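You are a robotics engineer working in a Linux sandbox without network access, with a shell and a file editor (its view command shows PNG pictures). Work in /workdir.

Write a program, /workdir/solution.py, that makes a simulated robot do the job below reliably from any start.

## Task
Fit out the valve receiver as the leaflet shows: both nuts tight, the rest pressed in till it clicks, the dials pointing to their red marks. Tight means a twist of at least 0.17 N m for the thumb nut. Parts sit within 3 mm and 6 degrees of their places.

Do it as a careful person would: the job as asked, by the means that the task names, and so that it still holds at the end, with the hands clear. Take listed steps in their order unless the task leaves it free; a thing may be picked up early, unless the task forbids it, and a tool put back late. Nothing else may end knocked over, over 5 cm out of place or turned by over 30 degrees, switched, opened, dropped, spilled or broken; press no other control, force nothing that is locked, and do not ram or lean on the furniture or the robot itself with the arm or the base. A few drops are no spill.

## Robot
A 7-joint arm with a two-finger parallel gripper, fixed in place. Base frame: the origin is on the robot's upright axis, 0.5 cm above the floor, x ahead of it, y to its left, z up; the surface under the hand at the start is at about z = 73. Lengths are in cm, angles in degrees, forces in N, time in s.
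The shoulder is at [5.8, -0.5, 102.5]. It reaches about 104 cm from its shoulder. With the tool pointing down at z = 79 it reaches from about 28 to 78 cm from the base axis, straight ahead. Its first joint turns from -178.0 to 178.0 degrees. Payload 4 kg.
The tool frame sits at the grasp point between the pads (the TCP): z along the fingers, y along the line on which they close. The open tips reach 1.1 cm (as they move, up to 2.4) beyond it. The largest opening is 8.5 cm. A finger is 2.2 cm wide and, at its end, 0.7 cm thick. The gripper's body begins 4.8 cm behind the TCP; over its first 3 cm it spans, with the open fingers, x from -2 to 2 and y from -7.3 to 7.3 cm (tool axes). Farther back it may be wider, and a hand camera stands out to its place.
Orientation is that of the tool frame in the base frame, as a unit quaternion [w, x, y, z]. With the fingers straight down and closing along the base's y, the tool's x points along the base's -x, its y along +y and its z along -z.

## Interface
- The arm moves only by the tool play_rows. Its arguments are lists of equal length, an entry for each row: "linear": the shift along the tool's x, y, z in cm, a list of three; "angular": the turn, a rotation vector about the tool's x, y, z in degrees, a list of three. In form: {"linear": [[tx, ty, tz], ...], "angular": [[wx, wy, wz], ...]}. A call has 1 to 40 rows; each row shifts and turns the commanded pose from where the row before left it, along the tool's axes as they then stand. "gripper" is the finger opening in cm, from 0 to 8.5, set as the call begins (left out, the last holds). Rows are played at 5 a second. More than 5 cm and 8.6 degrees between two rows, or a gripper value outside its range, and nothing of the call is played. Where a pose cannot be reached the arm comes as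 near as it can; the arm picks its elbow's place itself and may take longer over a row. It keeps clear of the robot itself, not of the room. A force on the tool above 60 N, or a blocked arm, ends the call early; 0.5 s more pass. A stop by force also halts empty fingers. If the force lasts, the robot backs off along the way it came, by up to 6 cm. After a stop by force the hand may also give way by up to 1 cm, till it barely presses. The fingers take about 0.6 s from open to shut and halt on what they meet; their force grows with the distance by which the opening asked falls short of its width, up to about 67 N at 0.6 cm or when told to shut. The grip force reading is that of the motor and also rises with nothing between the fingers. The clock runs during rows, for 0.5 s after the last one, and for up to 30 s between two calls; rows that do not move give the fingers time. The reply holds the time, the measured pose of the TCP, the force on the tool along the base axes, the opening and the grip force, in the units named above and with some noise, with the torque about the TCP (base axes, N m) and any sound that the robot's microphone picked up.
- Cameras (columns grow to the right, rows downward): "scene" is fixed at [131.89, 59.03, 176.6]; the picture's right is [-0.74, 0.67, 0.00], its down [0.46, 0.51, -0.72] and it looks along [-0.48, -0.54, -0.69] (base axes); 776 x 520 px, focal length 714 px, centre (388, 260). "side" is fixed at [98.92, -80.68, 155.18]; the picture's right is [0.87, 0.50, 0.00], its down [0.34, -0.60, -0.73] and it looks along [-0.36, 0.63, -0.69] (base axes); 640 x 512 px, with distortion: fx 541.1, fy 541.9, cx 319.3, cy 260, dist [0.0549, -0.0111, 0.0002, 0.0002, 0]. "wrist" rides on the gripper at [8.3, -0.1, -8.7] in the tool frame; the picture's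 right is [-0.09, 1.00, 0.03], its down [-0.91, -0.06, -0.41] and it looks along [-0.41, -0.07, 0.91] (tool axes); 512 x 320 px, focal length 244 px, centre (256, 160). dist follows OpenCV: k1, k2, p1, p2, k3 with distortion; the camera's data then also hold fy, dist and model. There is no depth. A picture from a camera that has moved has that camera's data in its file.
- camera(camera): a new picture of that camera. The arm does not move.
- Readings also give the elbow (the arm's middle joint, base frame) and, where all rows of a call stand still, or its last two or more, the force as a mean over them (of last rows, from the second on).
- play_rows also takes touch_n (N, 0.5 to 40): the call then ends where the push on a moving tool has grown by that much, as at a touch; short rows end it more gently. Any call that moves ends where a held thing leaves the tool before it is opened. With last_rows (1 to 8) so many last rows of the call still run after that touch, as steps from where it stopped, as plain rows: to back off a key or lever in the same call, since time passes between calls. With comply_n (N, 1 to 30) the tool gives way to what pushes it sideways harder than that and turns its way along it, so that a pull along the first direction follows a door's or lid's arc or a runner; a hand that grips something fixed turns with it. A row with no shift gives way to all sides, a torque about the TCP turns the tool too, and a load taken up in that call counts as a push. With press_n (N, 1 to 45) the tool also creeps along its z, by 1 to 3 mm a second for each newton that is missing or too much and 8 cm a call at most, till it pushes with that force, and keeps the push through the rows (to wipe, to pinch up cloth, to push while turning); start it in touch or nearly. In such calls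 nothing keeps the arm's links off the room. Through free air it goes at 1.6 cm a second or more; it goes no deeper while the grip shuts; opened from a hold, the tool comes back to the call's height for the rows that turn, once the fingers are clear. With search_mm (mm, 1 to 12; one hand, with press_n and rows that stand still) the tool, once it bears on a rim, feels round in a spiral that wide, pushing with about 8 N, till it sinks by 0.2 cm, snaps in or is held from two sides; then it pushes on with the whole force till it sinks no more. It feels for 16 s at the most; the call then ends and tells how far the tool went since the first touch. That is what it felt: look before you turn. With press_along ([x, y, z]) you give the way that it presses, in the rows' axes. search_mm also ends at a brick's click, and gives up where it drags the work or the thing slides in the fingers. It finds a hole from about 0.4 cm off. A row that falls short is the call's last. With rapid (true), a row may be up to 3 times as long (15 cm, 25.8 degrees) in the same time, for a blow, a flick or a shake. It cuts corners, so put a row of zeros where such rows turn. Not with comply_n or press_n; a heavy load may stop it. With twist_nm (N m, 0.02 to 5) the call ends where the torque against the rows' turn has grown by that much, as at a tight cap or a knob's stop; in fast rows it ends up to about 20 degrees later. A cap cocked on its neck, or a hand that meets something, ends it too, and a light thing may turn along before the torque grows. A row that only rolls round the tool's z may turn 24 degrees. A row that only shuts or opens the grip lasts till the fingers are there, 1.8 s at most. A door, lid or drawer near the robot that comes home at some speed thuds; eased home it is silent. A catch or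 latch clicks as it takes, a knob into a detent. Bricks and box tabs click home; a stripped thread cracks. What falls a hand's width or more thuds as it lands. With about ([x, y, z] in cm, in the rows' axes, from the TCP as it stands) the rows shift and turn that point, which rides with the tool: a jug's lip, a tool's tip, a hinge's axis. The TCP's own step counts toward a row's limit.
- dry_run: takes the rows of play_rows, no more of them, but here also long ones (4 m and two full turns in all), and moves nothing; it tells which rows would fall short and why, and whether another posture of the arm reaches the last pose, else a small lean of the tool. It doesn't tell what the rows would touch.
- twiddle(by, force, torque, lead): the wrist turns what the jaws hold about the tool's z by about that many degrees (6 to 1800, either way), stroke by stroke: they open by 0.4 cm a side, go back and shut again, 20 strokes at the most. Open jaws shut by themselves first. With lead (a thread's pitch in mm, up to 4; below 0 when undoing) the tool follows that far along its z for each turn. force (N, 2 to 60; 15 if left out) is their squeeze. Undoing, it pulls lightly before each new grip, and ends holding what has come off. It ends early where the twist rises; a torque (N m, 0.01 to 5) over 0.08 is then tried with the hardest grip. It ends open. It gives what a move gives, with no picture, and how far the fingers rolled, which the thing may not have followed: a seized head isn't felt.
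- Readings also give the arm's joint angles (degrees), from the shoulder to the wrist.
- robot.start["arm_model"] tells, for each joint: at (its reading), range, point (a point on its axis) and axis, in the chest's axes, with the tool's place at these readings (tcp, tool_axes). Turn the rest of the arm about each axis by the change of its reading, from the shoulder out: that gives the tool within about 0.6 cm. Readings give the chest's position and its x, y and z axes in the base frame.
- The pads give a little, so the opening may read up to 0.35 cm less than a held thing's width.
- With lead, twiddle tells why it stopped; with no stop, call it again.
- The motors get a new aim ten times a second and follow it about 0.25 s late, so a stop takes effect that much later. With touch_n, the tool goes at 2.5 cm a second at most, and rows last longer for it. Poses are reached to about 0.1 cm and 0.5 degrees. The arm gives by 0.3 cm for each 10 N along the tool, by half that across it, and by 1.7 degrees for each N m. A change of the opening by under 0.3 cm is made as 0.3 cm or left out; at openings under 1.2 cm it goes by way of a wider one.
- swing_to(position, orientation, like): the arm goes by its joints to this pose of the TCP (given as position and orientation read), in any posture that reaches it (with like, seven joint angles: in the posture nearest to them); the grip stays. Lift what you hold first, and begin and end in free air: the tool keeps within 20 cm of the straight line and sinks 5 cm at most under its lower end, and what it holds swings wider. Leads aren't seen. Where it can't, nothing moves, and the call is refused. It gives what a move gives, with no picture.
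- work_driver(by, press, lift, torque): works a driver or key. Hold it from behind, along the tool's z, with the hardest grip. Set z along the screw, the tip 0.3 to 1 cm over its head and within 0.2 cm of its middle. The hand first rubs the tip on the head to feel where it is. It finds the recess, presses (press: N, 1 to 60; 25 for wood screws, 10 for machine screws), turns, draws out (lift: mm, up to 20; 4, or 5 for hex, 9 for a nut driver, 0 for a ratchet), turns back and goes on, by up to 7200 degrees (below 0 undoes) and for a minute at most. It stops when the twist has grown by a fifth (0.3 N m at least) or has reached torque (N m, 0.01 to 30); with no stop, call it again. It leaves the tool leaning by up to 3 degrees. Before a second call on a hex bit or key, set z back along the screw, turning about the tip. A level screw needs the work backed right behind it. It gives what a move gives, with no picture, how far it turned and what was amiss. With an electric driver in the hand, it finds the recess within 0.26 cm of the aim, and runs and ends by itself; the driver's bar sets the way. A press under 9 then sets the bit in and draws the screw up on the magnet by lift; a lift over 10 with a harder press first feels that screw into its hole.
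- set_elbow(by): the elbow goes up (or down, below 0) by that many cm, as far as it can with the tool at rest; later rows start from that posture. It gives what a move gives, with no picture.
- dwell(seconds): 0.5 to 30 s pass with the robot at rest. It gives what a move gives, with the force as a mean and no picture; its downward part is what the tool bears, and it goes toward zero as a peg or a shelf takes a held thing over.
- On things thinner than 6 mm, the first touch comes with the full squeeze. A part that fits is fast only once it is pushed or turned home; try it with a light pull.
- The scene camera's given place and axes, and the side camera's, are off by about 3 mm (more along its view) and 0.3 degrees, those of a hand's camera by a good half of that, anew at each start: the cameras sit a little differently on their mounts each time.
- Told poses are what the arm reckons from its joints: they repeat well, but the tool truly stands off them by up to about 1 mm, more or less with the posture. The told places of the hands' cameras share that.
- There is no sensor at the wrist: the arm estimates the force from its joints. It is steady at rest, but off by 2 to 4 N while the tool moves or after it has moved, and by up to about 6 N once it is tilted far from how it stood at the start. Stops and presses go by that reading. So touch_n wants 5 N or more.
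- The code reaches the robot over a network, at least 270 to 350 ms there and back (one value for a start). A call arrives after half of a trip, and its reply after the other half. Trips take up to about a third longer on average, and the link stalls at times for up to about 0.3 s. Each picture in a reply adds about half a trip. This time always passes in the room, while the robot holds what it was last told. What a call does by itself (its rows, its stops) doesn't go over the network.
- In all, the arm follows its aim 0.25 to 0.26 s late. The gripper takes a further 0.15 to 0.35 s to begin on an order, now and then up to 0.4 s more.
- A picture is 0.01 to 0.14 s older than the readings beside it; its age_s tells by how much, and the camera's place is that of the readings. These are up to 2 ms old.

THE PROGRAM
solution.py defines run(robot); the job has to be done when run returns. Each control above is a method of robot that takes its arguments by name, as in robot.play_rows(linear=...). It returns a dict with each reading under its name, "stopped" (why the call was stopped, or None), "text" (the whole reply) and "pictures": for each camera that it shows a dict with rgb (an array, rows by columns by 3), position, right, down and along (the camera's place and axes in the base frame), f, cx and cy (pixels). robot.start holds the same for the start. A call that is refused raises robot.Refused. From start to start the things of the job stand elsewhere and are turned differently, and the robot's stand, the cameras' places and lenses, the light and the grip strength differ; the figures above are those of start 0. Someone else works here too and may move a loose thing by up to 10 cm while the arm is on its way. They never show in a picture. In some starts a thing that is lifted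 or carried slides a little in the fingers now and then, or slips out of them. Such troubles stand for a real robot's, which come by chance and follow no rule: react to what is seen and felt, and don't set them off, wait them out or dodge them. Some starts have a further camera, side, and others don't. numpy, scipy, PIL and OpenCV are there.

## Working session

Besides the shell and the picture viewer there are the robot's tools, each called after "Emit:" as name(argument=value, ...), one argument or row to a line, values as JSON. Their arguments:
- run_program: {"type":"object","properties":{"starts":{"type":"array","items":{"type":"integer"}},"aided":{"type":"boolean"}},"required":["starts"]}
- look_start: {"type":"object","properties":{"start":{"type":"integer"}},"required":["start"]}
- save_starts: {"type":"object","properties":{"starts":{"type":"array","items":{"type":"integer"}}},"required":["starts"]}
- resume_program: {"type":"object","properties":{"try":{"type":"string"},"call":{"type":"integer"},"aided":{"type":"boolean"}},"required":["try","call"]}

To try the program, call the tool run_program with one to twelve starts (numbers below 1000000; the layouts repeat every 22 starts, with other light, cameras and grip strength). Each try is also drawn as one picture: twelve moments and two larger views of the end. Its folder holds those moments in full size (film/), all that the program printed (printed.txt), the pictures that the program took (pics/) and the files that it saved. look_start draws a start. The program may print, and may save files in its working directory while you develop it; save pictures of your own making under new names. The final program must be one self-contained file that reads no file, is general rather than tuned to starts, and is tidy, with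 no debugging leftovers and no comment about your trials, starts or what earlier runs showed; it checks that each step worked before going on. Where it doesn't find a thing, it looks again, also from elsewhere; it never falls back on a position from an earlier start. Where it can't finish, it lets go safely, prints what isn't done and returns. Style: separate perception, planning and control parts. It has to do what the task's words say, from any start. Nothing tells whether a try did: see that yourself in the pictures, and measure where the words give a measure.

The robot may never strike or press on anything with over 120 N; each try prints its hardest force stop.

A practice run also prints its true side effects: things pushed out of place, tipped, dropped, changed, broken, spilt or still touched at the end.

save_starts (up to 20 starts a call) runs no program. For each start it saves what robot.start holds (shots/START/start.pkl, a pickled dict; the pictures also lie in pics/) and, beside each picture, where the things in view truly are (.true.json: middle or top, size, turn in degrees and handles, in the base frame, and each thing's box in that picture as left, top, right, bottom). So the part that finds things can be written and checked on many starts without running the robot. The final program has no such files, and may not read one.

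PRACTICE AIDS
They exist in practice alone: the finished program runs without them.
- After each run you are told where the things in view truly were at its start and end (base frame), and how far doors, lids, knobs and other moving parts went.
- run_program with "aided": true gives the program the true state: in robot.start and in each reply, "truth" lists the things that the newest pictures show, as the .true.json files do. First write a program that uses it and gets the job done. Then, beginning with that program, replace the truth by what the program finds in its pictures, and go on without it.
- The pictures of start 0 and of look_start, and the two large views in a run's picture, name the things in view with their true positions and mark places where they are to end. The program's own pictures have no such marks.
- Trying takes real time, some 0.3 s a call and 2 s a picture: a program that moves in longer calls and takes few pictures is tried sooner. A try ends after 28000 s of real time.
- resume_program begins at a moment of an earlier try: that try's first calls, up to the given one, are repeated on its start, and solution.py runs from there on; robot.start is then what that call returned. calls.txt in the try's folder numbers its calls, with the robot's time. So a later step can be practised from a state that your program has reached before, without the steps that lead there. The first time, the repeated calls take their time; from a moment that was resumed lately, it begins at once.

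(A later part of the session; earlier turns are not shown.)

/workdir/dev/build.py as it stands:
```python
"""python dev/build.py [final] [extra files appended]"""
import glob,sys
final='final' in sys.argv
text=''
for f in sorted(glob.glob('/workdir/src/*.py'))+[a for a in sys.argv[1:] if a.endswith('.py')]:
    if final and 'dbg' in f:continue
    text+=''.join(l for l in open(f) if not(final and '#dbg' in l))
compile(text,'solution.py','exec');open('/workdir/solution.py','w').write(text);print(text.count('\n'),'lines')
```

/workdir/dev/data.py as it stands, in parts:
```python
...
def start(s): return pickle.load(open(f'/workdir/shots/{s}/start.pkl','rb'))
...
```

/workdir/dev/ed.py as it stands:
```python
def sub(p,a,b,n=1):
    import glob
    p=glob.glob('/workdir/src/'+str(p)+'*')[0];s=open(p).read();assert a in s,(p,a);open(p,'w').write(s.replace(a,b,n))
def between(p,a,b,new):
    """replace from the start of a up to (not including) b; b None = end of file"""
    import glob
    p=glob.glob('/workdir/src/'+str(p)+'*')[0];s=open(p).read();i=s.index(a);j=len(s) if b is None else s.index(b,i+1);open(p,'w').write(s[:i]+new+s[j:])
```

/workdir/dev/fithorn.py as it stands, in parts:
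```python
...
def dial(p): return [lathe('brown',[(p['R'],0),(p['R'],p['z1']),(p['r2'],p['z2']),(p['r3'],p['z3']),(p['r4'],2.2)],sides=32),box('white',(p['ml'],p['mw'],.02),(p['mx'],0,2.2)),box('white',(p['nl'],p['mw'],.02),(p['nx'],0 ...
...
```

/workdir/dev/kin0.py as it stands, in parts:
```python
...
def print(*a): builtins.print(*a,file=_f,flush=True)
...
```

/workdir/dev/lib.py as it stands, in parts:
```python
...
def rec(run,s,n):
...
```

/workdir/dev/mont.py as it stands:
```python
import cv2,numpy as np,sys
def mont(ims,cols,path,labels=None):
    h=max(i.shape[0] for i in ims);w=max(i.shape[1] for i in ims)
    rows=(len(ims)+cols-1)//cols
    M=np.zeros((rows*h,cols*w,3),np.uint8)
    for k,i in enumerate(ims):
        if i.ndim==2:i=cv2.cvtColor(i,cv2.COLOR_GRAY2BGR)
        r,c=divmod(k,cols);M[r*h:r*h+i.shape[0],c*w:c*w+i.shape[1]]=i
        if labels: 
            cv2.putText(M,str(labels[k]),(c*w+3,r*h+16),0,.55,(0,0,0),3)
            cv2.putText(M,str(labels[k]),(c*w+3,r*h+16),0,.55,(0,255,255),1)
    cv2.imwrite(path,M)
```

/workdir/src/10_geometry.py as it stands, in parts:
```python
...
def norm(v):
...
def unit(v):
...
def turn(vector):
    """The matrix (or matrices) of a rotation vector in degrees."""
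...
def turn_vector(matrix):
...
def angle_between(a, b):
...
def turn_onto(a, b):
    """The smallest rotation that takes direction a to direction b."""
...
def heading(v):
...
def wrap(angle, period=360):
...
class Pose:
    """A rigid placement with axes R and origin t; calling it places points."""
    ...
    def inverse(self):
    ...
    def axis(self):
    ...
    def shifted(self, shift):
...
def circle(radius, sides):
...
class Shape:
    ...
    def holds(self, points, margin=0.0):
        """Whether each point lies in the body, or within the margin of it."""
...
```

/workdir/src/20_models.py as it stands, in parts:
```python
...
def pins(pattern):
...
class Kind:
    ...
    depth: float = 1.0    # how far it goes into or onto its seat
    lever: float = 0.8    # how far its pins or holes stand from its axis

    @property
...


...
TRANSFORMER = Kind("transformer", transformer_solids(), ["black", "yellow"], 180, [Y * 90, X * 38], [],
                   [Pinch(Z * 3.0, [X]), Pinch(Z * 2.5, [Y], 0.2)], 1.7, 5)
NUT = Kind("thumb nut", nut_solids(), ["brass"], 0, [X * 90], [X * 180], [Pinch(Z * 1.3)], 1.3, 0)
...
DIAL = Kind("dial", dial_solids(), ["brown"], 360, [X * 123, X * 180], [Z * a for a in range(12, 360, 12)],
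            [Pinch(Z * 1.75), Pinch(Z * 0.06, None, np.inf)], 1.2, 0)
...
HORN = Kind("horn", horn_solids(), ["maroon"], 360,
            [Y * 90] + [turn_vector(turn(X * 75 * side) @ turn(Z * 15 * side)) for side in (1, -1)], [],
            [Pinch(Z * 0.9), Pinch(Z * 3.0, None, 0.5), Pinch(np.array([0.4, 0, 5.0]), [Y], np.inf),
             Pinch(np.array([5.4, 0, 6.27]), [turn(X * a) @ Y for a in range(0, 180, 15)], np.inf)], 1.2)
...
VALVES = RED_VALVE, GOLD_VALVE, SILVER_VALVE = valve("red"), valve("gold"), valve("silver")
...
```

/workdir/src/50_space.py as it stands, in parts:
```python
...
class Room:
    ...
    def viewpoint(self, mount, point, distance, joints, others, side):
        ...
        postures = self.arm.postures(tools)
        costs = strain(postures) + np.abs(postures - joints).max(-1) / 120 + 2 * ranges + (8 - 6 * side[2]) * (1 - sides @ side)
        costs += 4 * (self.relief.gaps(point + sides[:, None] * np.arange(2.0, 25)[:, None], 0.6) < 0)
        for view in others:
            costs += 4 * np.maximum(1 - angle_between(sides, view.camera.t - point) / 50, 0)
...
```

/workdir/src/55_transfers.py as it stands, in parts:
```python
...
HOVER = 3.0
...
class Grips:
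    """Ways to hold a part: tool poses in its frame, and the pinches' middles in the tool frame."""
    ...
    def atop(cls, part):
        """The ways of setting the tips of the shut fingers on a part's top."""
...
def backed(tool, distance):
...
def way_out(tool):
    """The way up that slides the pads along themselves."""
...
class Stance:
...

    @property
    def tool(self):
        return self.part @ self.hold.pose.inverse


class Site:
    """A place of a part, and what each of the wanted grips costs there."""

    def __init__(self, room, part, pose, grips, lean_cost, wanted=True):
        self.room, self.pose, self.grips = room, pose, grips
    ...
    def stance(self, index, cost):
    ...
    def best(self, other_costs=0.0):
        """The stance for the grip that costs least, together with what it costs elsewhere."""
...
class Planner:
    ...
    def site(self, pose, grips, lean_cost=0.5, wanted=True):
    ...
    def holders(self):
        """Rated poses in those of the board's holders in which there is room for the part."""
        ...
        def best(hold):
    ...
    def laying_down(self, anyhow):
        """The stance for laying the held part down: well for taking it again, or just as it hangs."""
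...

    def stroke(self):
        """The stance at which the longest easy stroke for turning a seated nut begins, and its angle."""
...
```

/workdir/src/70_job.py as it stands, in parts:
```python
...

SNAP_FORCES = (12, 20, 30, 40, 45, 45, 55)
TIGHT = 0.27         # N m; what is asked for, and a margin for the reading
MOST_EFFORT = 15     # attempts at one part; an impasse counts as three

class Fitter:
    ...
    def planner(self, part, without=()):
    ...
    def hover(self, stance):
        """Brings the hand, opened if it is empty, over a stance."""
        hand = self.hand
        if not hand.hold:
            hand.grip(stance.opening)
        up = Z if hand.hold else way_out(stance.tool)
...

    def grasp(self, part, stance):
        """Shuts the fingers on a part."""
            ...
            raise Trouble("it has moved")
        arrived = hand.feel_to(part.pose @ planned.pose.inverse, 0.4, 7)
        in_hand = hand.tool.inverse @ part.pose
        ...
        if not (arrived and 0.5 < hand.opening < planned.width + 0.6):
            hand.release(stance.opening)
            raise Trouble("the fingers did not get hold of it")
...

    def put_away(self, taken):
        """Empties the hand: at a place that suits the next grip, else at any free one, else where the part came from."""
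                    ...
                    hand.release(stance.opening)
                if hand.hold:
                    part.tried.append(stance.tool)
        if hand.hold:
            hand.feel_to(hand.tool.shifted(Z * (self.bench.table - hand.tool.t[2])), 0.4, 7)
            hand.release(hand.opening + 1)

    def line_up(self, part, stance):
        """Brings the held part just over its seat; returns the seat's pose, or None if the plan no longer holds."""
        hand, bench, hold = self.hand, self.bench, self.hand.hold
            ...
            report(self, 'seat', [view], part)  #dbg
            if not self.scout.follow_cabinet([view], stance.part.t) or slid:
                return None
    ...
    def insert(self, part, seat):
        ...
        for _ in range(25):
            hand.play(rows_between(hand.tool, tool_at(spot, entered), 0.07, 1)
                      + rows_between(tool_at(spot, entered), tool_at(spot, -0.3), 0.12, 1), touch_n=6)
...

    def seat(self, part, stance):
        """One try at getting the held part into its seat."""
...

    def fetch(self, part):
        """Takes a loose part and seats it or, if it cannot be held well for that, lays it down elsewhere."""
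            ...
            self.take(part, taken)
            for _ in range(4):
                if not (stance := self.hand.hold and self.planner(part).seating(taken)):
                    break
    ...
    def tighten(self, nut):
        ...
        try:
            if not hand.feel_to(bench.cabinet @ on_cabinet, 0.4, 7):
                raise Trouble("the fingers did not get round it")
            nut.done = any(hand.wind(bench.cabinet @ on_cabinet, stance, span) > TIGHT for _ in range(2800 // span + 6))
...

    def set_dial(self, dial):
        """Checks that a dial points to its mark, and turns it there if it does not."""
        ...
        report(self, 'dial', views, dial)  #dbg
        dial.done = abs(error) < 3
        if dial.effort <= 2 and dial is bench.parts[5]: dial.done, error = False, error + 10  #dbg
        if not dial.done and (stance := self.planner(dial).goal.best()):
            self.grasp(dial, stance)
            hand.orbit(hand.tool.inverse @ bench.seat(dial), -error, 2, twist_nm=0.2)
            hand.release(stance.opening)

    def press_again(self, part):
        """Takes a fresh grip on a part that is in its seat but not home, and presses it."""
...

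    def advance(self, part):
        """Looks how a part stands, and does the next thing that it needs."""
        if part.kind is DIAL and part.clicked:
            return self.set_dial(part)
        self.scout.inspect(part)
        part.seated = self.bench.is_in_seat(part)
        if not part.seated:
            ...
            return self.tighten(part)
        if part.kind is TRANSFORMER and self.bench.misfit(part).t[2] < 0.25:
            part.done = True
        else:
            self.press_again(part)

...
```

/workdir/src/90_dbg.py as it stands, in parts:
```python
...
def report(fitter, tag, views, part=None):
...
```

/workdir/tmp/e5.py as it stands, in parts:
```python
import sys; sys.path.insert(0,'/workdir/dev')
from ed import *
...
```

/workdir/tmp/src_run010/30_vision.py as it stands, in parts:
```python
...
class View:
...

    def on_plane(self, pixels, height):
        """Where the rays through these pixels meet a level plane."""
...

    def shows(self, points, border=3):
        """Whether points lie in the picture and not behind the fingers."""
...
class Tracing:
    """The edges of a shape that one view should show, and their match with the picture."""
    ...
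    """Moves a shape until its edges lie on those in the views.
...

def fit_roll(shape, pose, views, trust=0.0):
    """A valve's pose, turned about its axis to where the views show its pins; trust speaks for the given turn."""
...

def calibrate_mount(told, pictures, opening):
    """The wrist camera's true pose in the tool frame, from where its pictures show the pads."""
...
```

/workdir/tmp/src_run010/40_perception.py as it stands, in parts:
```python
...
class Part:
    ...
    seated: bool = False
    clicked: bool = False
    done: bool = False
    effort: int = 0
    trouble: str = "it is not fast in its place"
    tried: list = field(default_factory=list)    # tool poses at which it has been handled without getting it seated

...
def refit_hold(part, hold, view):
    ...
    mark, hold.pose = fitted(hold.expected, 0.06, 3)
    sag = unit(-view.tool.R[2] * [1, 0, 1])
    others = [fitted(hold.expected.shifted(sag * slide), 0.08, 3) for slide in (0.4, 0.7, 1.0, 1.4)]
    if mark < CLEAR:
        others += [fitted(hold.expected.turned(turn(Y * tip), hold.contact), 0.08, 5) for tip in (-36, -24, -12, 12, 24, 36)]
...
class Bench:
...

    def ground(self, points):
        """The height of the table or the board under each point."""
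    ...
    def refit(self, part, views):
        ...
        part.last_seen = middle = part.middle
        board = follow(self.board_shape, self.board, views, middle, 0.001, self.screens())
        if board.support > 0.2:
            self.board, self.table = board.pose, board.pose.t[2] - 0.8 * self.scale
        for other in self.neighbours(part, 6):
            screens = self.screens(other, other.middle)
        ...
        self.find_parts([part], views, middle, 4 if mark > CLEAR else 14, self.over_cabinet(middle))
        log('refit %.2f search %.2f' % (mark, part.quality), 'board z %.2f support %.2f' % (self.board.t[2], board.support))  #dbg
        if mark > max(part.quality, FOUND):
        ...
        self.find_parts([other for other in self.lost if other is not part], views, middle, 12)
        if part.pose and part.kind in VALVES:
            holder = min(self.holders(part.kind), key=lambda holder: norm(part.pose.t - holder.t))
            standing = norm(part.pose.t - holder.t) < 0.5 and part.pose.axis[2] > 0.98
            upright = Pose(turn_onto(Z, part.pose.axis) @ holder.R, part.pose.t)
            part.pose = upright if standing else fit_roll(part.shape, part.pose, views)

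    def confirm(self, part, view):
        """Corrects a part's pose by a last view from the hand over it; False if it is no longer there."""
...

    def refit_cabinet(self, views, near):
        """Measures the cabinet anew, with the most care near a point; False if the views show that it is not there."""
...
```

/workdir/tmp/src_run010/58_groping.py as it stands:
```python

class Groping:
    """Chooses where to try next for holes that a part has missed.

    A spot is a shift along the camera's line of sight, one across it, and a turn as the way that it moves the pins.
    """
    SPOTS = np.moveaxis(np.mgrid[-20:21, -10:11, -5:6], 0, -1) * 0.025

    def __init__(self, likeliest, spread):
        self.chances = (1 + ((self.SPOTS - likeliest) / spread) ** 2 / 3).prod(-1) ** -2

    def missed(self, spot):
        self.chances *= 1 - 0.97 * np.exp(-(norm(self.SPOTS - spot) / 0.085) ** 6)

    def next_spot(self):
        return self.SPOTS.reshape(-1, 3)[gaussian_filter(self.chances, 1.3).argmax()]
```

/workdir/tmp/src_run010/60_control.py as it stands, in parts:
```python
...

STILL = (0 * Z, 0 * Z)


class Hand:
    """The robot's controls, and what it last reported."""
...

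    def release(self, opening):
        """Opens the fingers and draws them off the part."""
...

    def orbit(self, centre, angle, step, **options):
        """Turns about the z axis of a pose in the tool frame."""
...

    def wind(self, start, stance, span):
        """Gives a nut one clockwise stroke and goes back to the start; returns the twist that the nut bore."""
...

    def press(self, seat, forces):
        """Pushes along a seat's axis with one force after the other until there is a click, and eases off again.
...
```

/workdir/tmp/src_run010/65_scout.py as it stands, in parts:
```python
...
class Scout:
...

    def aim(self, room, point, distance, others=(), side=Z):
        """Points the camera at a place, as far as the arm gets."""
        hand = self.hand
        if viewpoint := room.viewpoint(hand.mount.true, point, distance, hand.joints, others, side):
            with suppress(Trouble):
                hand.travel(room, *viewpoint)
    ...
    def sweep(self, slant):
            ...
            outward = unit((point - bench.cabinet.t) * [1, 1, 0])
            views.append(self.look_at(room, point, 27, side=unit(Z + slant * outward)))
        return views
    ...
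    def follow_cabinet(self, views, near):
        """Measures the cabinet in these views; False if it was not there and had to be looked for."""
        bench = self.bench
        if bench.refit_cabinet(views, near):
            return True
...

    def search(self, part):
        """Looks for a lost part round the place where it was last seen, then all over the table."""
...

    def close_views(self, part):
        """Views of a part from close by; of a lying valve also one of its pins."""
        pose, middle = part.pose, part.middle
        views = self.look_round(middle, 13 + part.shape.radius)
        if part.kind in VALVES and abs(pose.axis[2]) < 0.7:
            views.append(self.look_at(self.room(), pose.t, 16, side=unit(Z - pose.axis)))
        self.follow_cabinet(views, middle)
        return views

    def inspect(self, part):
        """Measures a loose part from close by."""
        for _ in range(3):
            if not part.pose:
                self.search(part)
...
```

```bash
cd /workdir && cat > tmp/e6.py <<'EOF'
import sys; sys.path.insert(0,'/workdir/dev')
from ed import *
# ---------- models
sub(20,"    lever: float = 0.8    # how far its pins or holes stand from its axis\n","    play: float = 3.0     # by how much it may be turned and still go in; 0 where its turn does not matter\n")
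sub(20,"0.2)], 1.7, 5)","0.2)], 1.7, 1)")
# ---------- vision
between(30,"    def on_plane(","    def shows(","")
between(30,"def fit_roll(","def calibrate_mount(",'''def fit_roll(shape, pose, views):
    """A valve's pose, turned about its axis to where the views show its pins."""
    marks = -0.001 * np.abs(np.sign(ROLLS))
    for view in views:
        if angle_between(view.camera.t - pose.t, pose.axis) > 48:
            marks += pin_marks(shape, fit_edges(shape, pose, [view], [0.1, 0.1, 0.1, 1, 1, 0.001], (2, 1.5, 1.2)).pose, view)
    return pose @ Pose(turn(Z * ROLLS[marks.argmax()]))


''')
# ---------- perception
sub(40,"    effort: int = 0\n","    effort: int = 0\n    presses: int = 0\n")
sub(40,"""    sag = unit(-view.tool.R[2] * [1, 0, 1])
    others = [fitted(hold.expected.shifted(sag * slide), 0.08, 3) for slide in (0.4, 0.7, 1.0, 1.4)]
""","""    across_sight = unit(np.cross(Y, hold.contact - views[0].camera.t))
    others = [fitted(hold.expected.shifted(across_sight * slide), 0.08, 3) for slide in (-0.7, -0.35, 0.35, 0.7)]
""")
sub(40,"""        board = follow(self.board_shape, self.board, views, middle, 0.001, self.screens())
        if board.support > 0.2:
            self.board, self.table = board.pose, board.pose.t[2] - 0.8 * self.scale
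""","")
sub(40,", 'board z %.2f support %.2f' % (self.board.t[2], board.support))  #dbg",")  #dbg")
between(40,"        if part.pose and part.kind in VALVES:","    def confirm(",'''        if part.pose and part.kind in VALVES:
            if holder := self.holder_at(part.kind, part.pose):
                part.pose = Pose(turn_onto(Z, part.pose.axis) @ holder.R, part.pose.t)
            else:
                part.pose = fit_roll(part.shape, part.pose, views)

''')
sub(40,"    def ground(self, points):",'''    def holder_at(self, kind, pose):
        """The holder in which a part with this pose stands, or None."""
        return next((holder for holder in self.holders(kind) if norm(pose.t - holder.t) < 0.5 and pose.axis[2] > 0.98), None)

    def base(self, point):
        return self.cabinet if self.over_cabinet(point) else self.board

    def ground(self, points):''')
between(40,"    def refit_cabinet(","    def seat(",'''    def refit_board(self, views, near):
        fit = follow(self.board_shape, self.board, views, near, 0.001, self.screens())
        log('board', (fit.pose @ self.board.inverse)(near) - near, 'support %.2f' % fit.support)  #dbg
        if fit.support > 0.2:
            self.board, self.table = fit.pose, fit.pose.t[2] - 0.8 * self.scale

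    def refit_cabinet(self, views, near):
        """Measures the cabinet anew, with the most care near a point; False if the views show that it is not there."""
        screens = [(part.shape, part.pose) for part in self.parts if part.pose and self.over_cabinet(part.middle, 3)]
        share = max(Tracing(self.cabinet_shape, self.cabinet, view, screens).share for view in views)
        if share < (0.05 if self.over_cabinet(near) else 0.25):
            return True
        fit = follow(self.cabinet_shape, self.cabinet, views, near, 0.2, screens)
        change = fit.pose @ self.cabinet.inverse  #dbg
        log('cabinet', change(near) - near, turn_vector(change.R), 'support %.2f share %.2f' % (fit.support, share))  #dbg
        if fit.support > 0.2:
            self.move_cabinet(fit.pose)
        return fit.support > 0.2 or share < 0.2

''')
# ---------- space
sub(50,'''joints, others, side):
        """A tool pose and wrist way for looking at a point from near one side, but not as the other views do; or None."""''',
'''joints, others, wanted):
        """A tool pose and wrist way for seeing a point from a wanted side, but not as the other views do; or None."""''')
sub(50,"""/ 120 + 2 * ranges + (8 - 6 * side[2]) * (1 - sides @ side)
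""","""/ 120 + 2 * ranges
        costs += np.min([(8 - 6 * side[2]) * (1 - sides @ side) for side in wanted], 0)
""")
between(58,"class Groping:",None,'''class Groping:
    """Chooses where to try next for holes that a part has missed.

    A spot is a shift along the camera's line of sight, one across it, and a turn that counts as SLACK for the part's play.
    """
    SLACK = 0.085
    SPOTS = np.moveaxis(np.mgrid[-20:21, -10:11, -12:13], 0, -1) * 0.025

    def __init__(self, kind, along):
        spread = 0.1, 0.04, 0.09 if kind in VALVES else 0.035 if kind.play else 0.001
        self.chances = (1 + ((self.SPOTS - X * along) / spread) ** 2 / 3).prod(-1) ** -2

    def next_spot(self, missed, sureness):
        self.chances *= 1 - sureness * np.exp(-(norm(self.SPOTS - missed) / self.SLACK) ** 6)
        return self.SPOTS.reshape(-1, 3)[gaussian_filter(self.chances, 1.3).argmax()]
''')
sub(55,"    def stroke(self):",'''    def pushing(self):
        """The stance for pressing on the part in its seat with shut fingers."""
        return replace(self.site(self.seat, Grips.atop(self.part), 2).best(), opening=0)

    def stroke(self):''')
# ---------- hand
between(60,"    def release(","    def orbit(",'''    def release(self, stance=None):
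        """Opens the fingers as far as the stance allows and draws them off the part."""
        self.part = self.hold = None
        self.grip(stance.opening if stance else self.opening + 1)
        if stance and stance.back:
            self.move(backed(self.tool, stance.back), 1.0)
        self.move(self.tool.shifted(way_out(self.tool) * HOVER), 1.0)

    def reach_in(self, tool, back):
        """Brings the open fingers from above round a part; returns whether they got there."""
        return all(self.feel_to(backed(tool, distance), 0.4, 7) for distance in sorted({back, 0}, reverse=True))

''')
between(60,"    def wind(","    def press(",'''    def wind(self, start, stance, span, step, limit):
        """Gives a nut one clockwise stroke and goes back to the start; returns the angle and the twist that the nut bore."""
        centre = stance.hold.pose
        self.grip(0)
        if abs(self.opening - stance.hold.width) > 0.5:
            raise Trouble("it is not between the fingers")
        if self.orbit(centre, -span, step, twist_nm=limit):
            self.orbit(centre, -4, 2)
        loaded = self.twist(centre)
        self.grip(stance.opening)
        borne = loaded - self.twist(centre)
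        turned = wrap(heading(((self.tool @ centre).inverse @ start @ centre).R[:, 0]) - 90) + 90
        log('NUT turned %.0f borne %.2f' % (turned, borne), (start @ centre).inverse((self.tool @ centre).t))  #dbg
        self.orbit(centre, turned, 20, rapid=True)
        if norm(self.tool.t - start.t) > 0.04:
            self.move(start)
        return turned, borne

    def screw_down(self, start, stance, span):
        """Turns a nut stroke by stroke; returns whether it came to a halt and bore the full twist three times."""
        step, limit, total, proofs = 8, 0.25, 0, 0
        for _ in range(80):
            turned, borne = self.wind(start, stance, span, step, limit)
            total += turned
            if borne > TIGHT and (turned < min(span, 30) or total > THREAD):
                step, proofs = 4, proofs + 1
            elif turned >= min(span - 2, 30):
                proofs = 0
            if borne <= TIGHT and turned < span - 2:
                limit = min(limit + 0.05, 0.5)
            if proofs == 3 or total > THREAD + 700:
                break
        return proofs == 3

''')
sub(60,"STILL = (0 * Z, 0 * Z)\n","STILL = (0 * Z, 0 * Z)\nTIGHT = 0.2      # N m; what is asked of a nut, and a margin for the reading\nTHREAD = 2600    # more than the turn that runs a nut down its stud\n")
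# ---------- scout
s=open('/workdir/src/65_scout.py').read()
s=s.replace("others=(), side=Z)","others=(), sides=(Z,))").replace("others, side)","others, sides)").replace("side=unit(Z + slant * outward)","sides=[unit(Z + slant * outward)]").replace("follow_cabinet","follow")
open('/workdir/src/65_scout.py','w').write(s)
sub(65,'''"""Measures the cabinet in these views; False if it was not there and had to be looked for."""
        bench = self.bench
''','''"""Measures the board and the cabinet near a point; False if that was not there and had to be looked for."""
        bench = self.bench
        if not bench.over_cabinet(near):
            bench.refit_board(views, near)
''')
sub(65,"    def search(self",'''    def check_cabinet(self, near):
        """Measures the cabinet from two sides."""
        views = self.look_round(self.bench.cabinet.t, 28)
        self.follow(views, near)
        return views  #dbg

    def search(self''')
between(65,"    def close_views(","    def inspect(",'''    def close_views(self, part):
        """Views of a part from close by; of a valve that lies or stands on its pins also low ones of those."""
        pose, middle, room = part.pose, part.middle, self.room()
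        views = self.look_round(middle, 13 + part.shape.radius)
        if part.kind in VALVES and pose.axis[2] < 0.7:
            views.append(self.look_at(room, pose.t, 16, sides=[unit(Z - pose.axis)]))
        elif part.kind in VALVES and not self.bench.holder_at(part.kind, pose):
            for _ in range(2):
                views.append(self.look_at(room, pose.t, 16, views[2:], unit(Z + circle(3, 12))))
        self.follow(views, middle)
        return views

''')
# ---------- job
s=open('/workdir/src/70_job.py').read()
s=s.replace("follow_cabinet","follow").replace("hand.release(stance.opening)","hand.release(stance)").replace("hand.release(hand.opening + 1)","hand.release()")
open('/workdir/src/70_job.py','w').write(s)
between(70,"SNAP_FORCES =","MOST_EFFORT",'''SNAP_FORCES = (12, 20, 30, 40, 45, 45, 55)
SILENT_FORCES = {NUT: (), TRANSFORMER: (10,)}    # for the parts that do not click
''')
between(70,"        if not hand.hold:\n            hand.grip(stance.opening)","    def grasp(",'''        if hand.hold:
            above = stance.tool.shifted(Z * HOVER)
        else:
            above = backed(stance.tool, stance.back).shifted(way_out(stance.tool) * HOVER)
            hand.grip(stance.opening)
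        hand.travel(self.scout.room(), above, stance.wrist_way)

''')
sub(70,"arrived = hand.feel_to(part.pose @ planned.pose.inverse, 0.4, 7)","arrived = hand.reach_in(part.pose @ planned.pose.inverse, stance.back)")
between(70,"    def put_away(","    def fetch(",'''    def lay_down(self, part, stance):
        """Leaves the held part on the ground or in a holder; it stays in the hand if it misses the holder."""
        hand = self.hand
        if not self.bench.holder_at(part.kind, stance.part):
            self.hover(stance)
            hand.feel_to(stance.tool.shifted(Z * 0.05), 0.4, 7)
            hand.release(stance)
        elif (holder := self.line_up(part, stance)) and self.insert(part, holder):
            hand.ease()
            hand.release(stance)

    def put_away(self, taken):
        """Empties the hand: at a place that suits the next grip, else at any free one, else where the part came from."""
        hand, part = self.hand, self.hand.part
        for anyhow in (False, False, True, True):
            if hand.hold and (stance := self.planner(part).laying_down(anyhow) or anyhow and taken):
                log('laying %.1f' % stance.cost, 'anyhow' * anyhow, 'back' * (stance is taken), stance.part.t, stance.part.R[2])  #dbg
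                with suppress(Trouble):
                    self.lay_down(part, stance)
                if hand.hold:
                    part.tried.append(stance.tool)
        if hand.hold:
            hand.feel_to(hand.tool.shifted(Z * (self.bench.table - hand.tool.t[2])), 0.4, 7)
            hand.release()

    def line_up(self, part, stance):
        """Brings the held part just over a seat or holder; returns the pose of that, or None if the plan no longer holds."""
        hand, bench, hold, place = self.hand, self.bench, self.hand.hold, stance.part.t
        on_base = bench.base(place).inverse @ stance.part
        self.hover(stance)
        for height in (0.8, 0.25):
            view = hand.look()
            _, slid = refit_hold(part, hold, view)
            steady = self.scout.follow([view], place) and not slid
            report(self, 'seat', [view], part)  #dbg
            if not steady:
                return None
            seat = bench.base(place) @ on_base
            hand.move(seat.shifted(seat.axis * (part.depth + height)) @ hold.pose.inverse, 0.5, 4)
        return seat

    def insert(self, part, seat):
        """Lowers the held part into a seat, trying spot after spot if it lands beside the holes; returns whether it is in."""
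        def tool_at(spot, height):
            spin = turn(Z * spot[2] / Groping.SLACK * part.kind.play)
            shift = along * spot[0] + np.cross(Z, along) * spot[1] + Z * (part.depth + height)
            return seat @ Pose(spin, shift) @ hand.hold.pose.inverse

        hand, spot, landings = self.hand, np.zeros(3), []
        sight = (seat.t - hand.tool(hand.mount.true.t)) @ seat.R
        along, hand.clicked = unit(sight * [1, 1, 0]), False
        for _ in range(24 if part.kind in VALVES else 14):
            hand.move(tool_at(spot, -part.depth - 0.2), 0.12, 1, touch_n=12)
            height = seat.inverse(part.pose.t)[2] - part.depth
            log('poke', spot, 'h %.2f' % height, (seat.inverse @ part.pose).t, 'elev %.0f' % (angle_between(sight, Z) - 90))  #dbg
            if hand.clicked or height < max(landings[-2:], default=-0.2) - 0.22:
                return True
            if not landings:
                report(self, 'stuck', [hand.look()], part)  #dbg
                groping = Groping(part.kind, np.clip(0.9 * height * norm(sight[:2]) / min(sight[2], -1), -0.3, 0.3))
            lifted, spot = tool_at(spot, height + 0.3), groping.next_spot(spot, 0.97 if landings else 0.8)
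            landings.append(height)
            hand.ease(rows_between(hand.tool, lifted, 0.3, 2) + [STILL] + rows_between(lifted, tool_at(spot, height + 0.3), 0.3, 4))
        hand.move(hand.tool.shifted(seat.axis * HOVER))
        return False

    def press_home(self, part):
        """Presses the held part into its seat; returns whether it may be let go there.

        A part that fails to click is taken out again the first time, and then left to be pressed from above.
        """
        hand, bench, hold = self.hand, self.bench, self.hand.hold
        hand.press(Pose(bench.cabinet.R, part.pose.t), SILENT_FORCES.get(part.kind, SNAP_FORCES))
        part.presses += 1
        log('eased', bench.misfit(part).t, turn_vector(bench.misfit(part).R))  #dbg
        if hand.clicked:
            return True
        hold.expected = hold.pose @ Pose(t=Z * max(-bench.misfit(part).t[2], 0))
        view = hand.look()
        refit_hold(part, hold, view)
        bench.refit_cabinet([view], part.pose.t)
        log('noclick misfit', bench.misfit(part).t, turn_vector(bench.misfit(part).R))  #dbg
        report(self, 'noclick', [view], part)  #dbg
        return bench.is_in_seat(part) and (part.kind in SILENT_FORCES or part.presses > 1 and part.kind is not HORN)

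    def seat(self, part, stance):
        """One try at getting the held part into its seat."""
        hand = self.hand
        if not (seat := self.line_up(part, stance)):
            return
        part.tried.append(stance.tool)
        if not self.insert(part, seat):
            return self.scout.check_cabinet(seat.t)
        if not self.press_home(part):
            hand.move(hand.tool.shifted(seat.axis * HOVER), 0.5)
            raise Trouble("it did not go home")
        hand.release(stance)
        part.settle(hand.clicked)
        part.tried.clear()
        view = hand.look()
        self.bench.refit_cabinet([view], seat.t)
        report(self, 'done', [view], part)  #dbg

''')
sub(40,"    @property\n    def depth(self):\n        return self.kind.depth * self.shape.scale\n",'''    @property
    def depth(self):
        return self.kind.depth * self.shape.scale

    def settle(self, home):
        """Notes whether a press has brought it home; a nut or a dial is then still to be turned."""
        self.seated = self.home = home
        self.done = home and self.kind not in (NUT, DIAL)
''')
sub(40,"    clicked: bool = False\n","    home: bool = False\n")
sub(70,"part.kind is DIAL and part.clicked","part.kind is DIAL and part.home")
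sub(70,"            for _ in range(4):\n                if not (stance := self.hand.hold","            for _ in range(2):\n                if not (stance := self.hand.hold")
between(70,"        try:\n            if not hand.feel_to(bench.cabinet @ on_cabinet","    def set_dial(",'''        try:
            if not hand.reach_in(bench.cabinet @ on_cabinet, stance.back):
                raise Trouble("the fingers did not get round it")
            nut.done = hand.screw_down(bench.cabinet @ on_cabinet, stance, span)
        finally:
            hand.release(stance)
        report(self, 'done',  #dbg
        self.scout.check_cabinet(stance.part.t)
        , nut)  #dbg

''')
sub(70,"        dial.done = abs(error) < 3\n        if dial.effort <= 2 and dial is bench.parts[5]: dial.done, error = False, error + 10  #dbg\n","        dial.done = abs(error) < 4\n")
sub(70,"twist_nm=0.2)","twist_nm=0.5)")
between(70,"    def press_again(","    def advance(",'''    def push_home(self, part):
        """Presses with the shut fingers on a part that is in its seat but not home."""
        hand = self.hand
        if not (stance := self.planner(part).pushing()):
            raise Impasse("there is no way to press it")
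        part.tried.append(stance.tool)
        self.hover(stance)
        hand.clicked = False
        hand.feel_to(stance.tool.shifted(-0.3 * Z), 0.2, 8)
        hand.press(Pose(self.bench.cabinet.R, hand.tool(stance.hold.contact)), SILENT_FORCES.get(part.kind, SNAP_FORCES))
        log('!pushed', hand.tool.t - stance.tool.t, 'lean', angle_between(stance.tool.axis, -Z).round())  #dbg
        part.settle(hand.clicked or hand.tool.t[2] < stance.tool.t[2] + 0.15)
        hand.move(hand.tool.shifted(Z * HOVER), 1.0)

''')
sub(70,"part.seated = self.bench.is_in_seat(part)","part.seated = self.bench.is_in_seat(part) and part.kind is not HORN")
sub(70,"t[2] < 0.25:\n            part.done = True\n        else:\n            self.press_again(part)","t[2] < 0.5:\n            part.done = True\n        else:\n            self.push_home(part)")
EOF
python tmp/e6.py && grep -n -A7 "^poke" runs/010_start1/log.txt | sed -n 1,40p | cut -c1-250
```

```text
69:poke [0. 0. 0.] h -1.47 [ 0.01 -0.03  0.13] elev 52
70-   . 67 113.6 play_ {'n': 6, 'd': [-0.07, 0.03, 0.02], 'press_n': 10} p [62.45, 15.41, 84.09] F [0.06, 1.62, 7.91] T [-0.27, 0.35, 0.19] g 3.96 50.5 q [13, 57, 0, 54, -4, 80, -19] 
71-pressed 10 [-0.02 -0.01 -0.02] [ 0.12 -0.12  0.1 ] [0.06 0.52 8.81] lead [-0.08 -0.02 -0.   -0.   -0.   -0.  ]
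72-   . 68 115.7 play_ {'n': 6, 'd': [0.07, -0.03, -0.02], 'press_n': 3} p [62.44, 15.4, 84.1] F [-0.15, 1.39, 1.04] T [-0.22, -0.2, 0.18] g 3.96 50.2 q [13, 57, 0, 54, -4, 80, -19] 
73-NO CLICK [-0.04 -0.   -0.01] [-0.01 -0.11 -0.  ]
74-eased [-0.05  0.03  0.12] [   0.44   -0.12 -179.82]
75-hold q 0.60 [-0.04  0.02 -0.01] [ 0.12  0.97 -0.33] other 0.61 [-0.17  0.01  0.23] [ 0.09 -0.24  0.09] 
76-cabinet [-0.04  0.02 -0.02] [-0.14 -0.03  0.13] support 0.44
--
127:poke [0. 0. 0.] h -0.68 [-0.   -0.01  0.54] elev 59
128-NO CLICK [0. 0. 0.] [0. 0. 0.]
129-eased [-0.   -0.01  0.54] [  0.23  -0.08 -14.95]
130-hold q 0.36 [ 0.   -0.01  0.02] [ 0.32 -2.94  0.  ] other 0.38 [-0.01 -0.01  0.04] [ 0.39 -5.31  0.18] 
131-cabinet [ 0.06  0.01 -0.  ] [ 0.01 -0.07 -0.06] support 0.45
132-noclick misfit [-0.02 -0.    0.51] [ -2.01   0.4  -14.92]
133-d015_noclick_thumbnut q 0.31 true-est [-0.01 -0.06  0.03] tilt 0/2 yaw 42.0/68
134-   . 103 187.4 play_ {'n': 2, 'd': [0.0, 0.0, 0.0], 'gripper': 4.3} p [57.56, 16.07, 83.91] F [-1.03, 0.5, 1.0] T [-0.04, -0.18, 0.21] g 4.32 0.1 q [14, 43, -4, 82, 2, 55, 139] 
--
331:poke [0. 0. 0.] h -0.71 [-0.01  0.05  0.52] elev 57
332-NO CLICK [ 0. -0.  0.] [0. 0. 0.]
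333-eased [0.02 0.05 0.52] [  0.19  -0.02 -30.  ]
334-hold q 0.35 [ 0.03 -0.    0.03] [ 0.27  2.11 -0.  ] other 0.37 [ 0.03 -0.02  0.  ] [ 0.39  7.57 -0.07] 
335-cabinet [-0.    0.01  0.  ] [ 0.   -0.21 -0.  ] support 0.41
336-noclick misfit [0.01 0.06 0.42] [  0.01  -0.11 -29.87]
337-d024_noclick_thumbnut q 0.34 true-est [-0.06 -0.09  0.11] tilt 0/0 yaw 46.0/53
338-   . 265 591.7 play_ {'n': 2, 'd': [0.0, 0.0, 0.0], 'gripper': 4.3} p [66.97, 14.93, 84.16] F [0.53, -0.08, 1.32] T [0.01, 0.11, 0.17] g 4.32 0.1 q [14, 52, -2, 62, 3, 64, 127] 
--
617:poke [0. 0. 0.] h -0.02 [-0.06 -0.    0.92] elev 87
618-d041_stuck_condenser q 0.59 true-est [-0.3  -0.1   0.26] tilt 10/0 yaw 83.0/-98
619-   . 490 1146.2 play_ {'n': 4, 'd': [0.26, -0.01, -0.2]} p [58.16, 2.05, 85.42] F [-0.1, -0.2, -1.0] T [0.12, -0.05, 0.08] g 2.64 50.8 q [30, 32, 32, 125, 52, -12, -68] 
620-   . 491 1149.1 play_ {'n': 16, 'd': [-0.87, 0.05, 1.18], 'touch_n': 6} p [58.04, 1.94, 85.17] F [0.3, -0.2, -0.6] T [0.13, 0.01, 0.07] g 2.64 51.1 q [31, 33, 34, 125, 51, -13, -67] {'stopped': 'stopped in row 11: the force on the tool changed by
621:poke [0.1 0.  0. ] h -0.03 [0.01 0.02 0.91] elev 87
622-   . 492 1150.8 play_ {'n': 4, 'd': [0.1, 0.04, -0.3]} p [58.03, 1.91, 85.46] F [0.8, -0.8, -2.1] T [0.17, 0.1, 0.14] g 2.64 50.7 q [31, 32, 33, 125, 51, -12, -68] 
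623-   . 493 1153.7 play_ {'n': 17, 'd': [-0.93, 0.02, 1.18], 'touch_n': 6} p [57.96, 1.89, 85.18] F [0.6, -0.7, -0.8] T [0.15, -0.05, 0.15] g 2.64 51.1 q [31, 33, 33, 125, 51, -13, -67] {'stopped': 'stopped in row 10: the force on the tool changed b
624:poke [-0.1  0.   0. ] h -0.03 [ 0.1  -0.07  0.92] elev 87
625-   . 494 1155.3 play_ {'n': 4, 'd': [0.34, -0.2, -0.12]} p [58.23, 2.04, 85.45] F [-0.6, -0.8, -1.4] T [0.04, -0.18, 0.03] g 2.64 50.9 q [30, 32, 32, 124, 51, -12, -68] 
626-   . 495 1158.2 play_ {'n': 16, 'd': [-0.88, -0.01, 1.21], 'touch_n': 6} p [58.17, 2.1, 85.21] F [0.6, -0.7, -1.7] T [0.12, -0.08, 0.17] g 2.64 50.7 q [30, 33, 33, 125, 50, -13, -67] {'stopped': 'stopped in row 10: the force on the tool changed b
627:poke [0.2 0.  0. ] h 0.01 [-0.18  0.12  0.95] elev 87
628-   . 496 1160.0 play_ {'n': 5, 'd': [-0.06, 0.27, -0.41]} p [57.86, 1.81, 85.44] F [0.7, -0.1, -2.1] T [-0.04, -0.14, 0.03] g 2.64 51.0 q [31, 32, 34, 126, 50, -13, -66] 
629-   . 497 1163.0 play_ {'n': 16, 'd': [-0.86, -0.04, 1.21], 'touch_n': 6} p [57.86, 1.97, 85.19] F [0.0, 0.4, -0.8] T [-0.02, -0.09, 0.09] g 2.64 50.3 q [31, 33, 34, 125, 50, -13, -66] {'stopped': 'stopped in row 10: the force on the tool changed 
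```

```bash
cd /workdir && python - <<'EOF'
import re,glob,numpy as np
from collections import defaultdict
D=defaultdict(list)
for f in glob.glob('runs/0[01][09]_start*/log.txt'):
    prev=None
    for l in open(f):
        m=re.search(r" F \[([^\]]*)\]",l)
        if not m:continue
        F=np.array(eval(m.group(1)))
        t=re.search(r"'touch_n': (\d+)",l)
        if t and 'changed by as much' in l and prev is not None:D[int(t.group(1))].append((F-prev)[2])
        prev=F
for k,v in D.items():print(k,len(v),np.percentile(v,[5,25,50,75,95,100]).round(1))
EOF
```

```text
Traceback (most recent call last):
  File "<stdin>", line 9, in <module>
  File "<string>", line 1
    -0.2  0.3  0.2
          ^^^
SyntaxError: invalid syntax
```

```bash
cd /workdir && python - <<'EOF'
import re,glob,numpy as np
from collections import defaultdict
D=defaultdict(list)
for f in glob.glob('runs/0[01][09]_start*/log.txt'):
    prev=None
    for l in open(f):
        m=re.search(r" F \[([^\]]*)\]",l)
        if not m or not l.startswith('   . '):continue
        F=np.array(eval(m.group(1)))
        t=re.search(r"'touch_n': (\d+)",l)
        if t and 'changed by as much' in l and prev is not None:D[int(t.group(1))].append((F-prev)[2])
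        prev=F
for k,v in D.items():print(k,len(v),np.percentile(v,[5,25,50,75,95,100]).round(1))
EOF
```

```text
6 4288 [-0.1  0.9  1.5  2.   2.8  5.7]
7 19 [-9.8 -2.2 -0.7  0.1  1.3  2. ]
12 2 [2.2 2.8 3.4 4.  4.6 4.7]
```

```bash
cd /workdir && cat > tmp/e7.py <<'EOF'
import sys; sys.path.insert(0,'/workdir/dev')
from ed import *
sub(70,"            hand.ease()\n","")
sub(70,"hand.ease(rows_between","hand.play(rows_between")
sub(70,"hand, spot, landings = self.hand, np.zeros(3), []","hand, spot, height, landings = self.hand, np.zeros(3), 0.0, []")
sub(70,"            hand.move(tool_at(spot, -part.depth - 0.2), 0.12, 1, touch_n=12)\n",
"""            top, bottom = tool_at(spot, height), tool_at(spot, -part.depth - 0.3)
            hand.play(rows_between(hand.tool, top, 0.12, 1) + rows_between(top, bottom, 0.12, 1), touch_n=11)
""")
EOF
python tmp/e7.py; python dev/build.py; python dev/lint.py; python dev/brief.py 10_2 condenser | cut -c1-330; W=400 C=3 python dev/show.py 10_2:77,78,79; cat dev/show.py
```

```text
2712 lines
unused import os
odd attrs {'print', 'equations', 'process_time', 'format_exc', 'time', 'swing_to', 'play_rows', 'query'}
long lines [2404, 2615, 2627, 2641, 2644, 2651, 2656, 2661, 2664, 2669, 2682, 2702, 2706, 2710]
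condenser#1 c661 t1352: d031 q0.36; direct 0.5/7; TROUBLE it has moved;
condenser#2 c673 t1387: d033 q0.82; makeshift 5.7/14; TROUBLE the fingers did not get hold of it;
condenser#3 c689 t1424: d035 q0.81; makeshift 5.8/28; L0.3;
condenser#1 c712 t1489: d038 q0.82; direct 2.9/45; S2.5/48; REFUSED; P4(h0.01 [-0.2 0. 0.]); CLICK30; d044
condenser#4 c753 t1575: CAB(0.0 0.4 -0.1 -0.5 s0.38); d045 q0.88; direct 2.7/45; S2.1/47; TROUBLE it slipped out of the fingers;
condenser#5 c772 t1628: d048s q0.86; d049 q0.75; relay 4.0/0; L0.0; WANTED;
condenser#6 c797 t1694: d052s q0.87; d053 q0.91; direct 4.2/12; S5.0/77; TROUBLE it slipped out of the fingers;
condenser#7 c823 t1752: d056s q0.53; CAB(0.1 -0.6 0.0 0.4 s0.38); d057 q0.86; anyhow 2.4/14; L0.0 anyhow;
condenser#8 c846 t1806: d060 q0.64; makeshift 7.7/28; L1.8;
condenser#9 c866 t1853: d063 q0.87; relay 3.9/0; L0.0;
condenser#10 c889 t1910: d066 q0.60; direct 2.9/55; SLID; S2.2/40; P1; no[-0.13 -0.16 -0.69]; d072
condenser#11 c928 t1999: d073 q0.80; direct 0.1/0; S0.8/1; WANTED; TROUBLE it slipped out of the fingers;
condenser#12 c943 t2035: d076s q1.00; d077 q0.94; direct 2.8/45; TROUBLE it slipped out of the fingers;
condenser#13 c961 t2072: d079s lost; d080s lost; d081s lost; TROUBLE it is nowhere to be seen;
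"""python dev/show.py RUN_START:n,n-m [more] -> tmp/a.png ; env W=tile size, C=columns"""
import sys,glob,cv2,os,numpy as np
W=int(os.environ.get('W',300));C=int(os.environ.get('C',4));ims=[]
for a in sys.argv[1:]:
    r,ns=a.split(':');run,st=r.split('_')
    for n in ns.split(','):
        lo,hi=(n.split('-')*2)[:2] if '-' in n else (n,n)
        for k in range(int(lo),int(hi)+1):
            for f in glob.glob(f'/workdir/runs/{int(run):03d}_start{st}/d{k:03d}_*.jpg'):
                im=cv2.imread(f)
                tiles=[im[:,j:j+400] for j in range(0,im.shape[1],400)] if im.shape[0]==400 else [np.pad(im[:,j:j+512],((96,96),(0,0),(0,0))) for j in range(0,im.shape[1],512)] if im.shape[0]==320 else [im]
                for t in tiles:
                    t=cv2.resize(t,(W,W),interpolation=cv2.INTER_AREA);cv2.putText(t,st+':'+os.path.basename(f)[1:-4],(3,14),0,.45,(0,255,255),1,cv2.LINE_AA);ims.append(t)
C=min(C,len(ims));ims+=[ims[0]*0]*(-len(ims)%C)
cv2.imwrite('/workdir/tmp/a.png',np.vstack([np.hstack(ims[k:k+C]) for k in range(0,len(ims),C)]))
```

View /workdir/tmp/a.png

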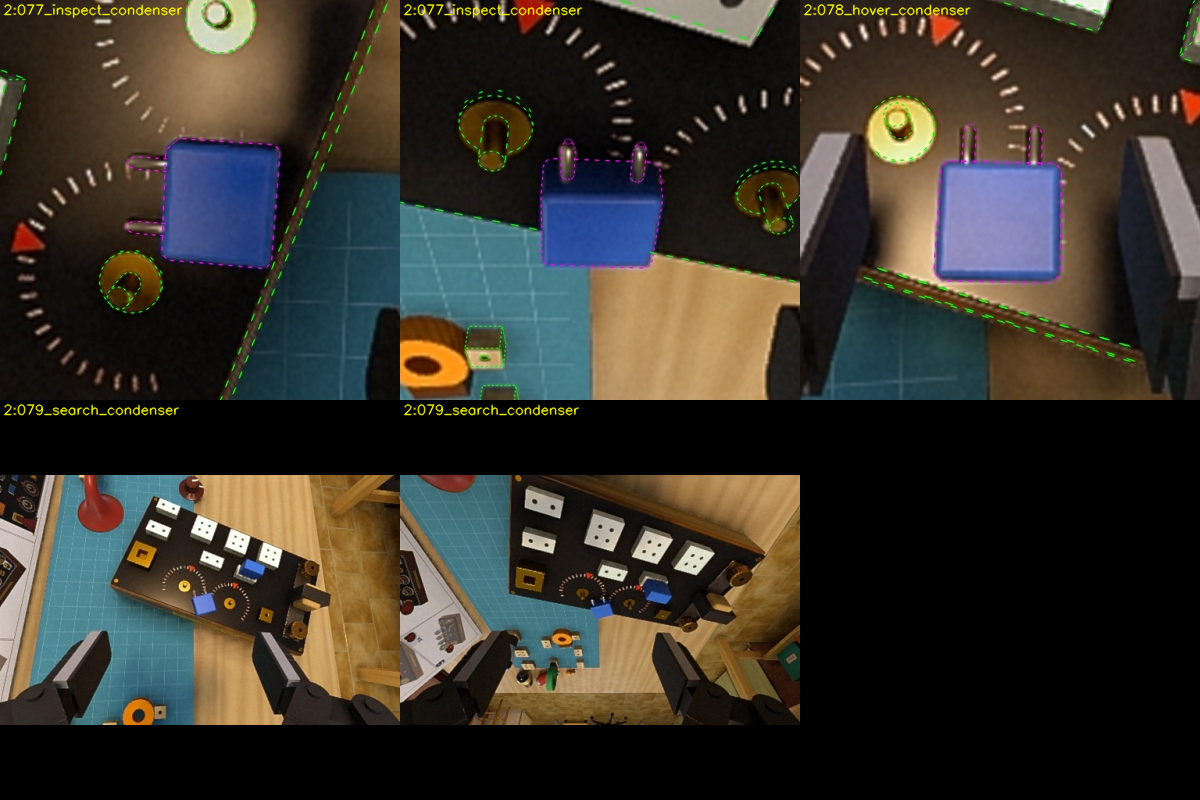

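```bash
cd /workdir && grep -h -B5 "slipped out" runs/010_start2/log.txt | cut -c1-290; grep -c "slipped out" runs/0{09,10}_start*/log.txt; cd dev; cat > t1.py <<'EOF'
from lib import *
B,p,V,r=rec(10,2,79);B0,p0,_,_=rec(10,2,78)
print([q.kind.name for q in B.lost],p0.middle,[t for t in r['truth'] if 'cond' in t['name']])
c=p0.middle;height=B.cabinet.t[2]-.4
grid = Pose(B.board.R, (*c[:2], height))(level_grid((0, 0, 0), 28, 0.5))
pts=B.places(p,'blue',V,grid,4);print(pts)
for pt in pts:print([(round(m,2),po(p.shape.middle)) for m,po,s in B.candidates(p,V,'blue',pt)],len(B.views_of(pt,V,B.screens(p,pt))))
m,po=B.sharpen(p,p0.pose,V,B.screens(p,c));print(m,po(p.shape.middle),B.oddness(p,po),B.is_free(p,po))
EOF
python t1.py
```

```text
hold q 0.62 [0.03 0.03 0.03] [-0.16  2.62 -0.17] other 0.66 [-0.43  0.01  0.77] [-0.4   2.39 -0.24] 
d047_lifted_condenser q 0.54 true-est [ 0.02 -0.08  0.  ] tilt 90/93 yaw -30.0/-30
seating 2.1 lean 47.0
   . 771 1616.5 play_ {'n': 3, 'd': [4.27, 0.02, -4.22]} p [71.4, 17.09, 85.05] F [1.3, 0.4, -1.1] T [0.05, 0.08, -0.19] g 2.72 51.6 q [-2, 50, -1, 86, -68, 42, 114] 
   . 772 1628.3 swing {} p [68.74, -7.14, 89.08] F [1.5, -0.1, -0.3] T [-0.07, 0.31, 0.03] g 0.0 37.8 q [-25, 58, 3, 57, -46, 82, -66] {'stopped': 'the held thing left the tool'}
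TROUBLE it slipped out of the fingers
--
d055_lifted_condenser q 0.31 true-est [ 0.07 -0.17 -0.13] tilt 90/90 yaw -12.0/-12
seating 5.0 lean 77.0
   . 821 1740.4 play_ {'n': 3, 'd': [-1.25, 0.01, -5.87]} p [74.07, 11.03, 85.43] F [1.8, -1.1, -0.2] T [0.14, 0.24, -0.09] g 2.72 51.3 q [14, 72, 2, 17, 9, 96, 65] 
   . 822 1746.5 swing {} p [68.24, -8.12, 104.2] F [2.3, 0.6, 1.1] T [-0.17, 0.36, -0.07] g 2.72 51.5 q [-36, 58, -2, 59, -70, 97, 117] 
   . 823 1752.4 play_ {'n': 19, 'd': [-17.57, 0.74, 4.02], 'touch_n': 12} p [68.28, -8.15, 90.88] F [3.0, 1.4, 0.6] T [-0.18, 0.34, 0.17] g 0.0 37.4 q [-36, 69, -2, 60, -69, 93, 129] {'stopped': 'stopped in row 15: the held thing left the tool'}
TROUBLE it slipped out of the fingers
--
   . 941 2028.7 play_ {'n': 7, 'd': [-0.02, 0.0, -3.0], 'touch_n': 25} p [68.53, -7.84, 86.8] F [1.4, -1.9, -2.6] T [0.29, 0.32, -0.14] g 1.36 51.8 q [-7, 53, 0, 56, 0, 71, -15] 
hold q 0.02 [0.04 0.02 0.01] [-0.12  1.18  0.45] other 0.01 [0.09 0.02 0.02] [-0.32 -4.22  0.33] 
d075_lifted_condenser q 0.01 true-est [ 0.02 -0.1  -0.13] tilt 2/1 yaw -22.0/158
seating 0.8 lean 1.0
   . 943 2035.0 swing {} p [68.98, -7.02, 88.17] F [1.9, 0.7, -1.1] T [-0.11, 0.31, -0.05] g 0.0 40.7 q [-7, 53, -1, 54, 1, 74, 74] {'stopped': 'the held thing left the tool', 'WANTED': array([ -5.,  53.,  -0.,  51.,   1.,  77., 167.])}
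TROUBLE it slipped out of the fingers
--
d078_hover_condenser q 0.93 true-est [-0.02 -0.08 -0.1 ] tilt 90/90 yaw -3.0/-3
   . 959 2068.2 play_ {'n': 8, 'd': [-2.21, 0.07, 2.1], 'touch_n': 7} p [67.81, -13.87, 82.34] F [1.1, 1.3, -1.2] T [0.05, 0.16, 0.0] g 4.64 0.1 q [-30, 74, 1, 34, -40, 95, 123] 
   . 960 2069.8 play_ {'n': 2, 'd': [0.0, 0.0, 0.0], 'gripper': 0.0} p [67.81, -13.87, 82.38] F [0.97, 1.19, -1.1] T [0.01, 0.15, -0.02] g 2.75 51.4 q [-30, 74, 1, 34, -40, 95, 123] 
width 2.75 for 2.8 arrived True
   . 961 2071.9 play_ {'n': 7, 'd': [2.12, 0.02, -2.12], 'touch_n': 25} p [67.82, -13.89, 85.38] F [0.5, 3.2, -1.2] T [-0.27, 0.15, -0.25] g 0.0 41.8 q [-31, 72, 0, 34, -40, 97, 121] {'stopped': 'stopped in row 7: the held thing left the tool'}
TROUBLE it slipped out of the fingers
runs/009_start1/log.txt:0
runs/009_start10/log.txt:0
runs/009_start13/log.txt:0
runs/009_start14/log.txt:0
runs/009_start18/log.txt:0
runs/009_start2/log.txt:1
runs/009_start3/log.txt:0
runs/009_start8/log.txt:2
runs/010_start0/log.txt:1
runs/010_start1/log.txt:0
runs/010_start13/log.txt:0
runs/010_start14/log.txt:1
runs/010_start15/log.txt:0
runs/010_start16/log.txt:0
runs/010_start2/log.txt:4
runs/010_start29/log.txt:1
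runs/010_start3/log.txt:0
runs/010_start31/log.txt:0
runs/010_start4/log.txt:0
runs/010_start6/log.txt:0
['condenser'] [ 67.82 -12.12  80.4 ] [{'name': 'plug-in condenser', 'centre': [67.9, -12.5, 80.3], 'size': [2.7, 1.4, 3.5], 'yaw': 17.0, 'tilt': 91, 'foot_top_z': [79.6, 81.1]}, {'name': 'plug-in condenser', 'centre': [74.5, -8.2, 81.3], 'size': [2.7, 1.4, 3.5], 'yaw': 161.0, 'tilt': 2, 'foot_top_z': [79.5, 83.2]}]
[array([ 67.83, -13.12,  80.09]), array([73.78, -8.55, 83.09]), array([75.29, -9.03, 83.09])]
[(-0.84, array([ 68.04, -13.21,  80.44])), (0.91, array([ 67.86, -12.41,  80.4 ]))] 2
[(0.99, array([74.45, -8.13, 81.44])), (0.11, array([74.11, -7.94, 81.11]))] 2
[(1.0, array([74.45, -8.14, 81.43])), (0.1, array([74.04, -7.93, 81.  ]))] 2
0.8163226268194252 [ 67.85 -12.39  80.37] 3.98189095594924e-12 False
```

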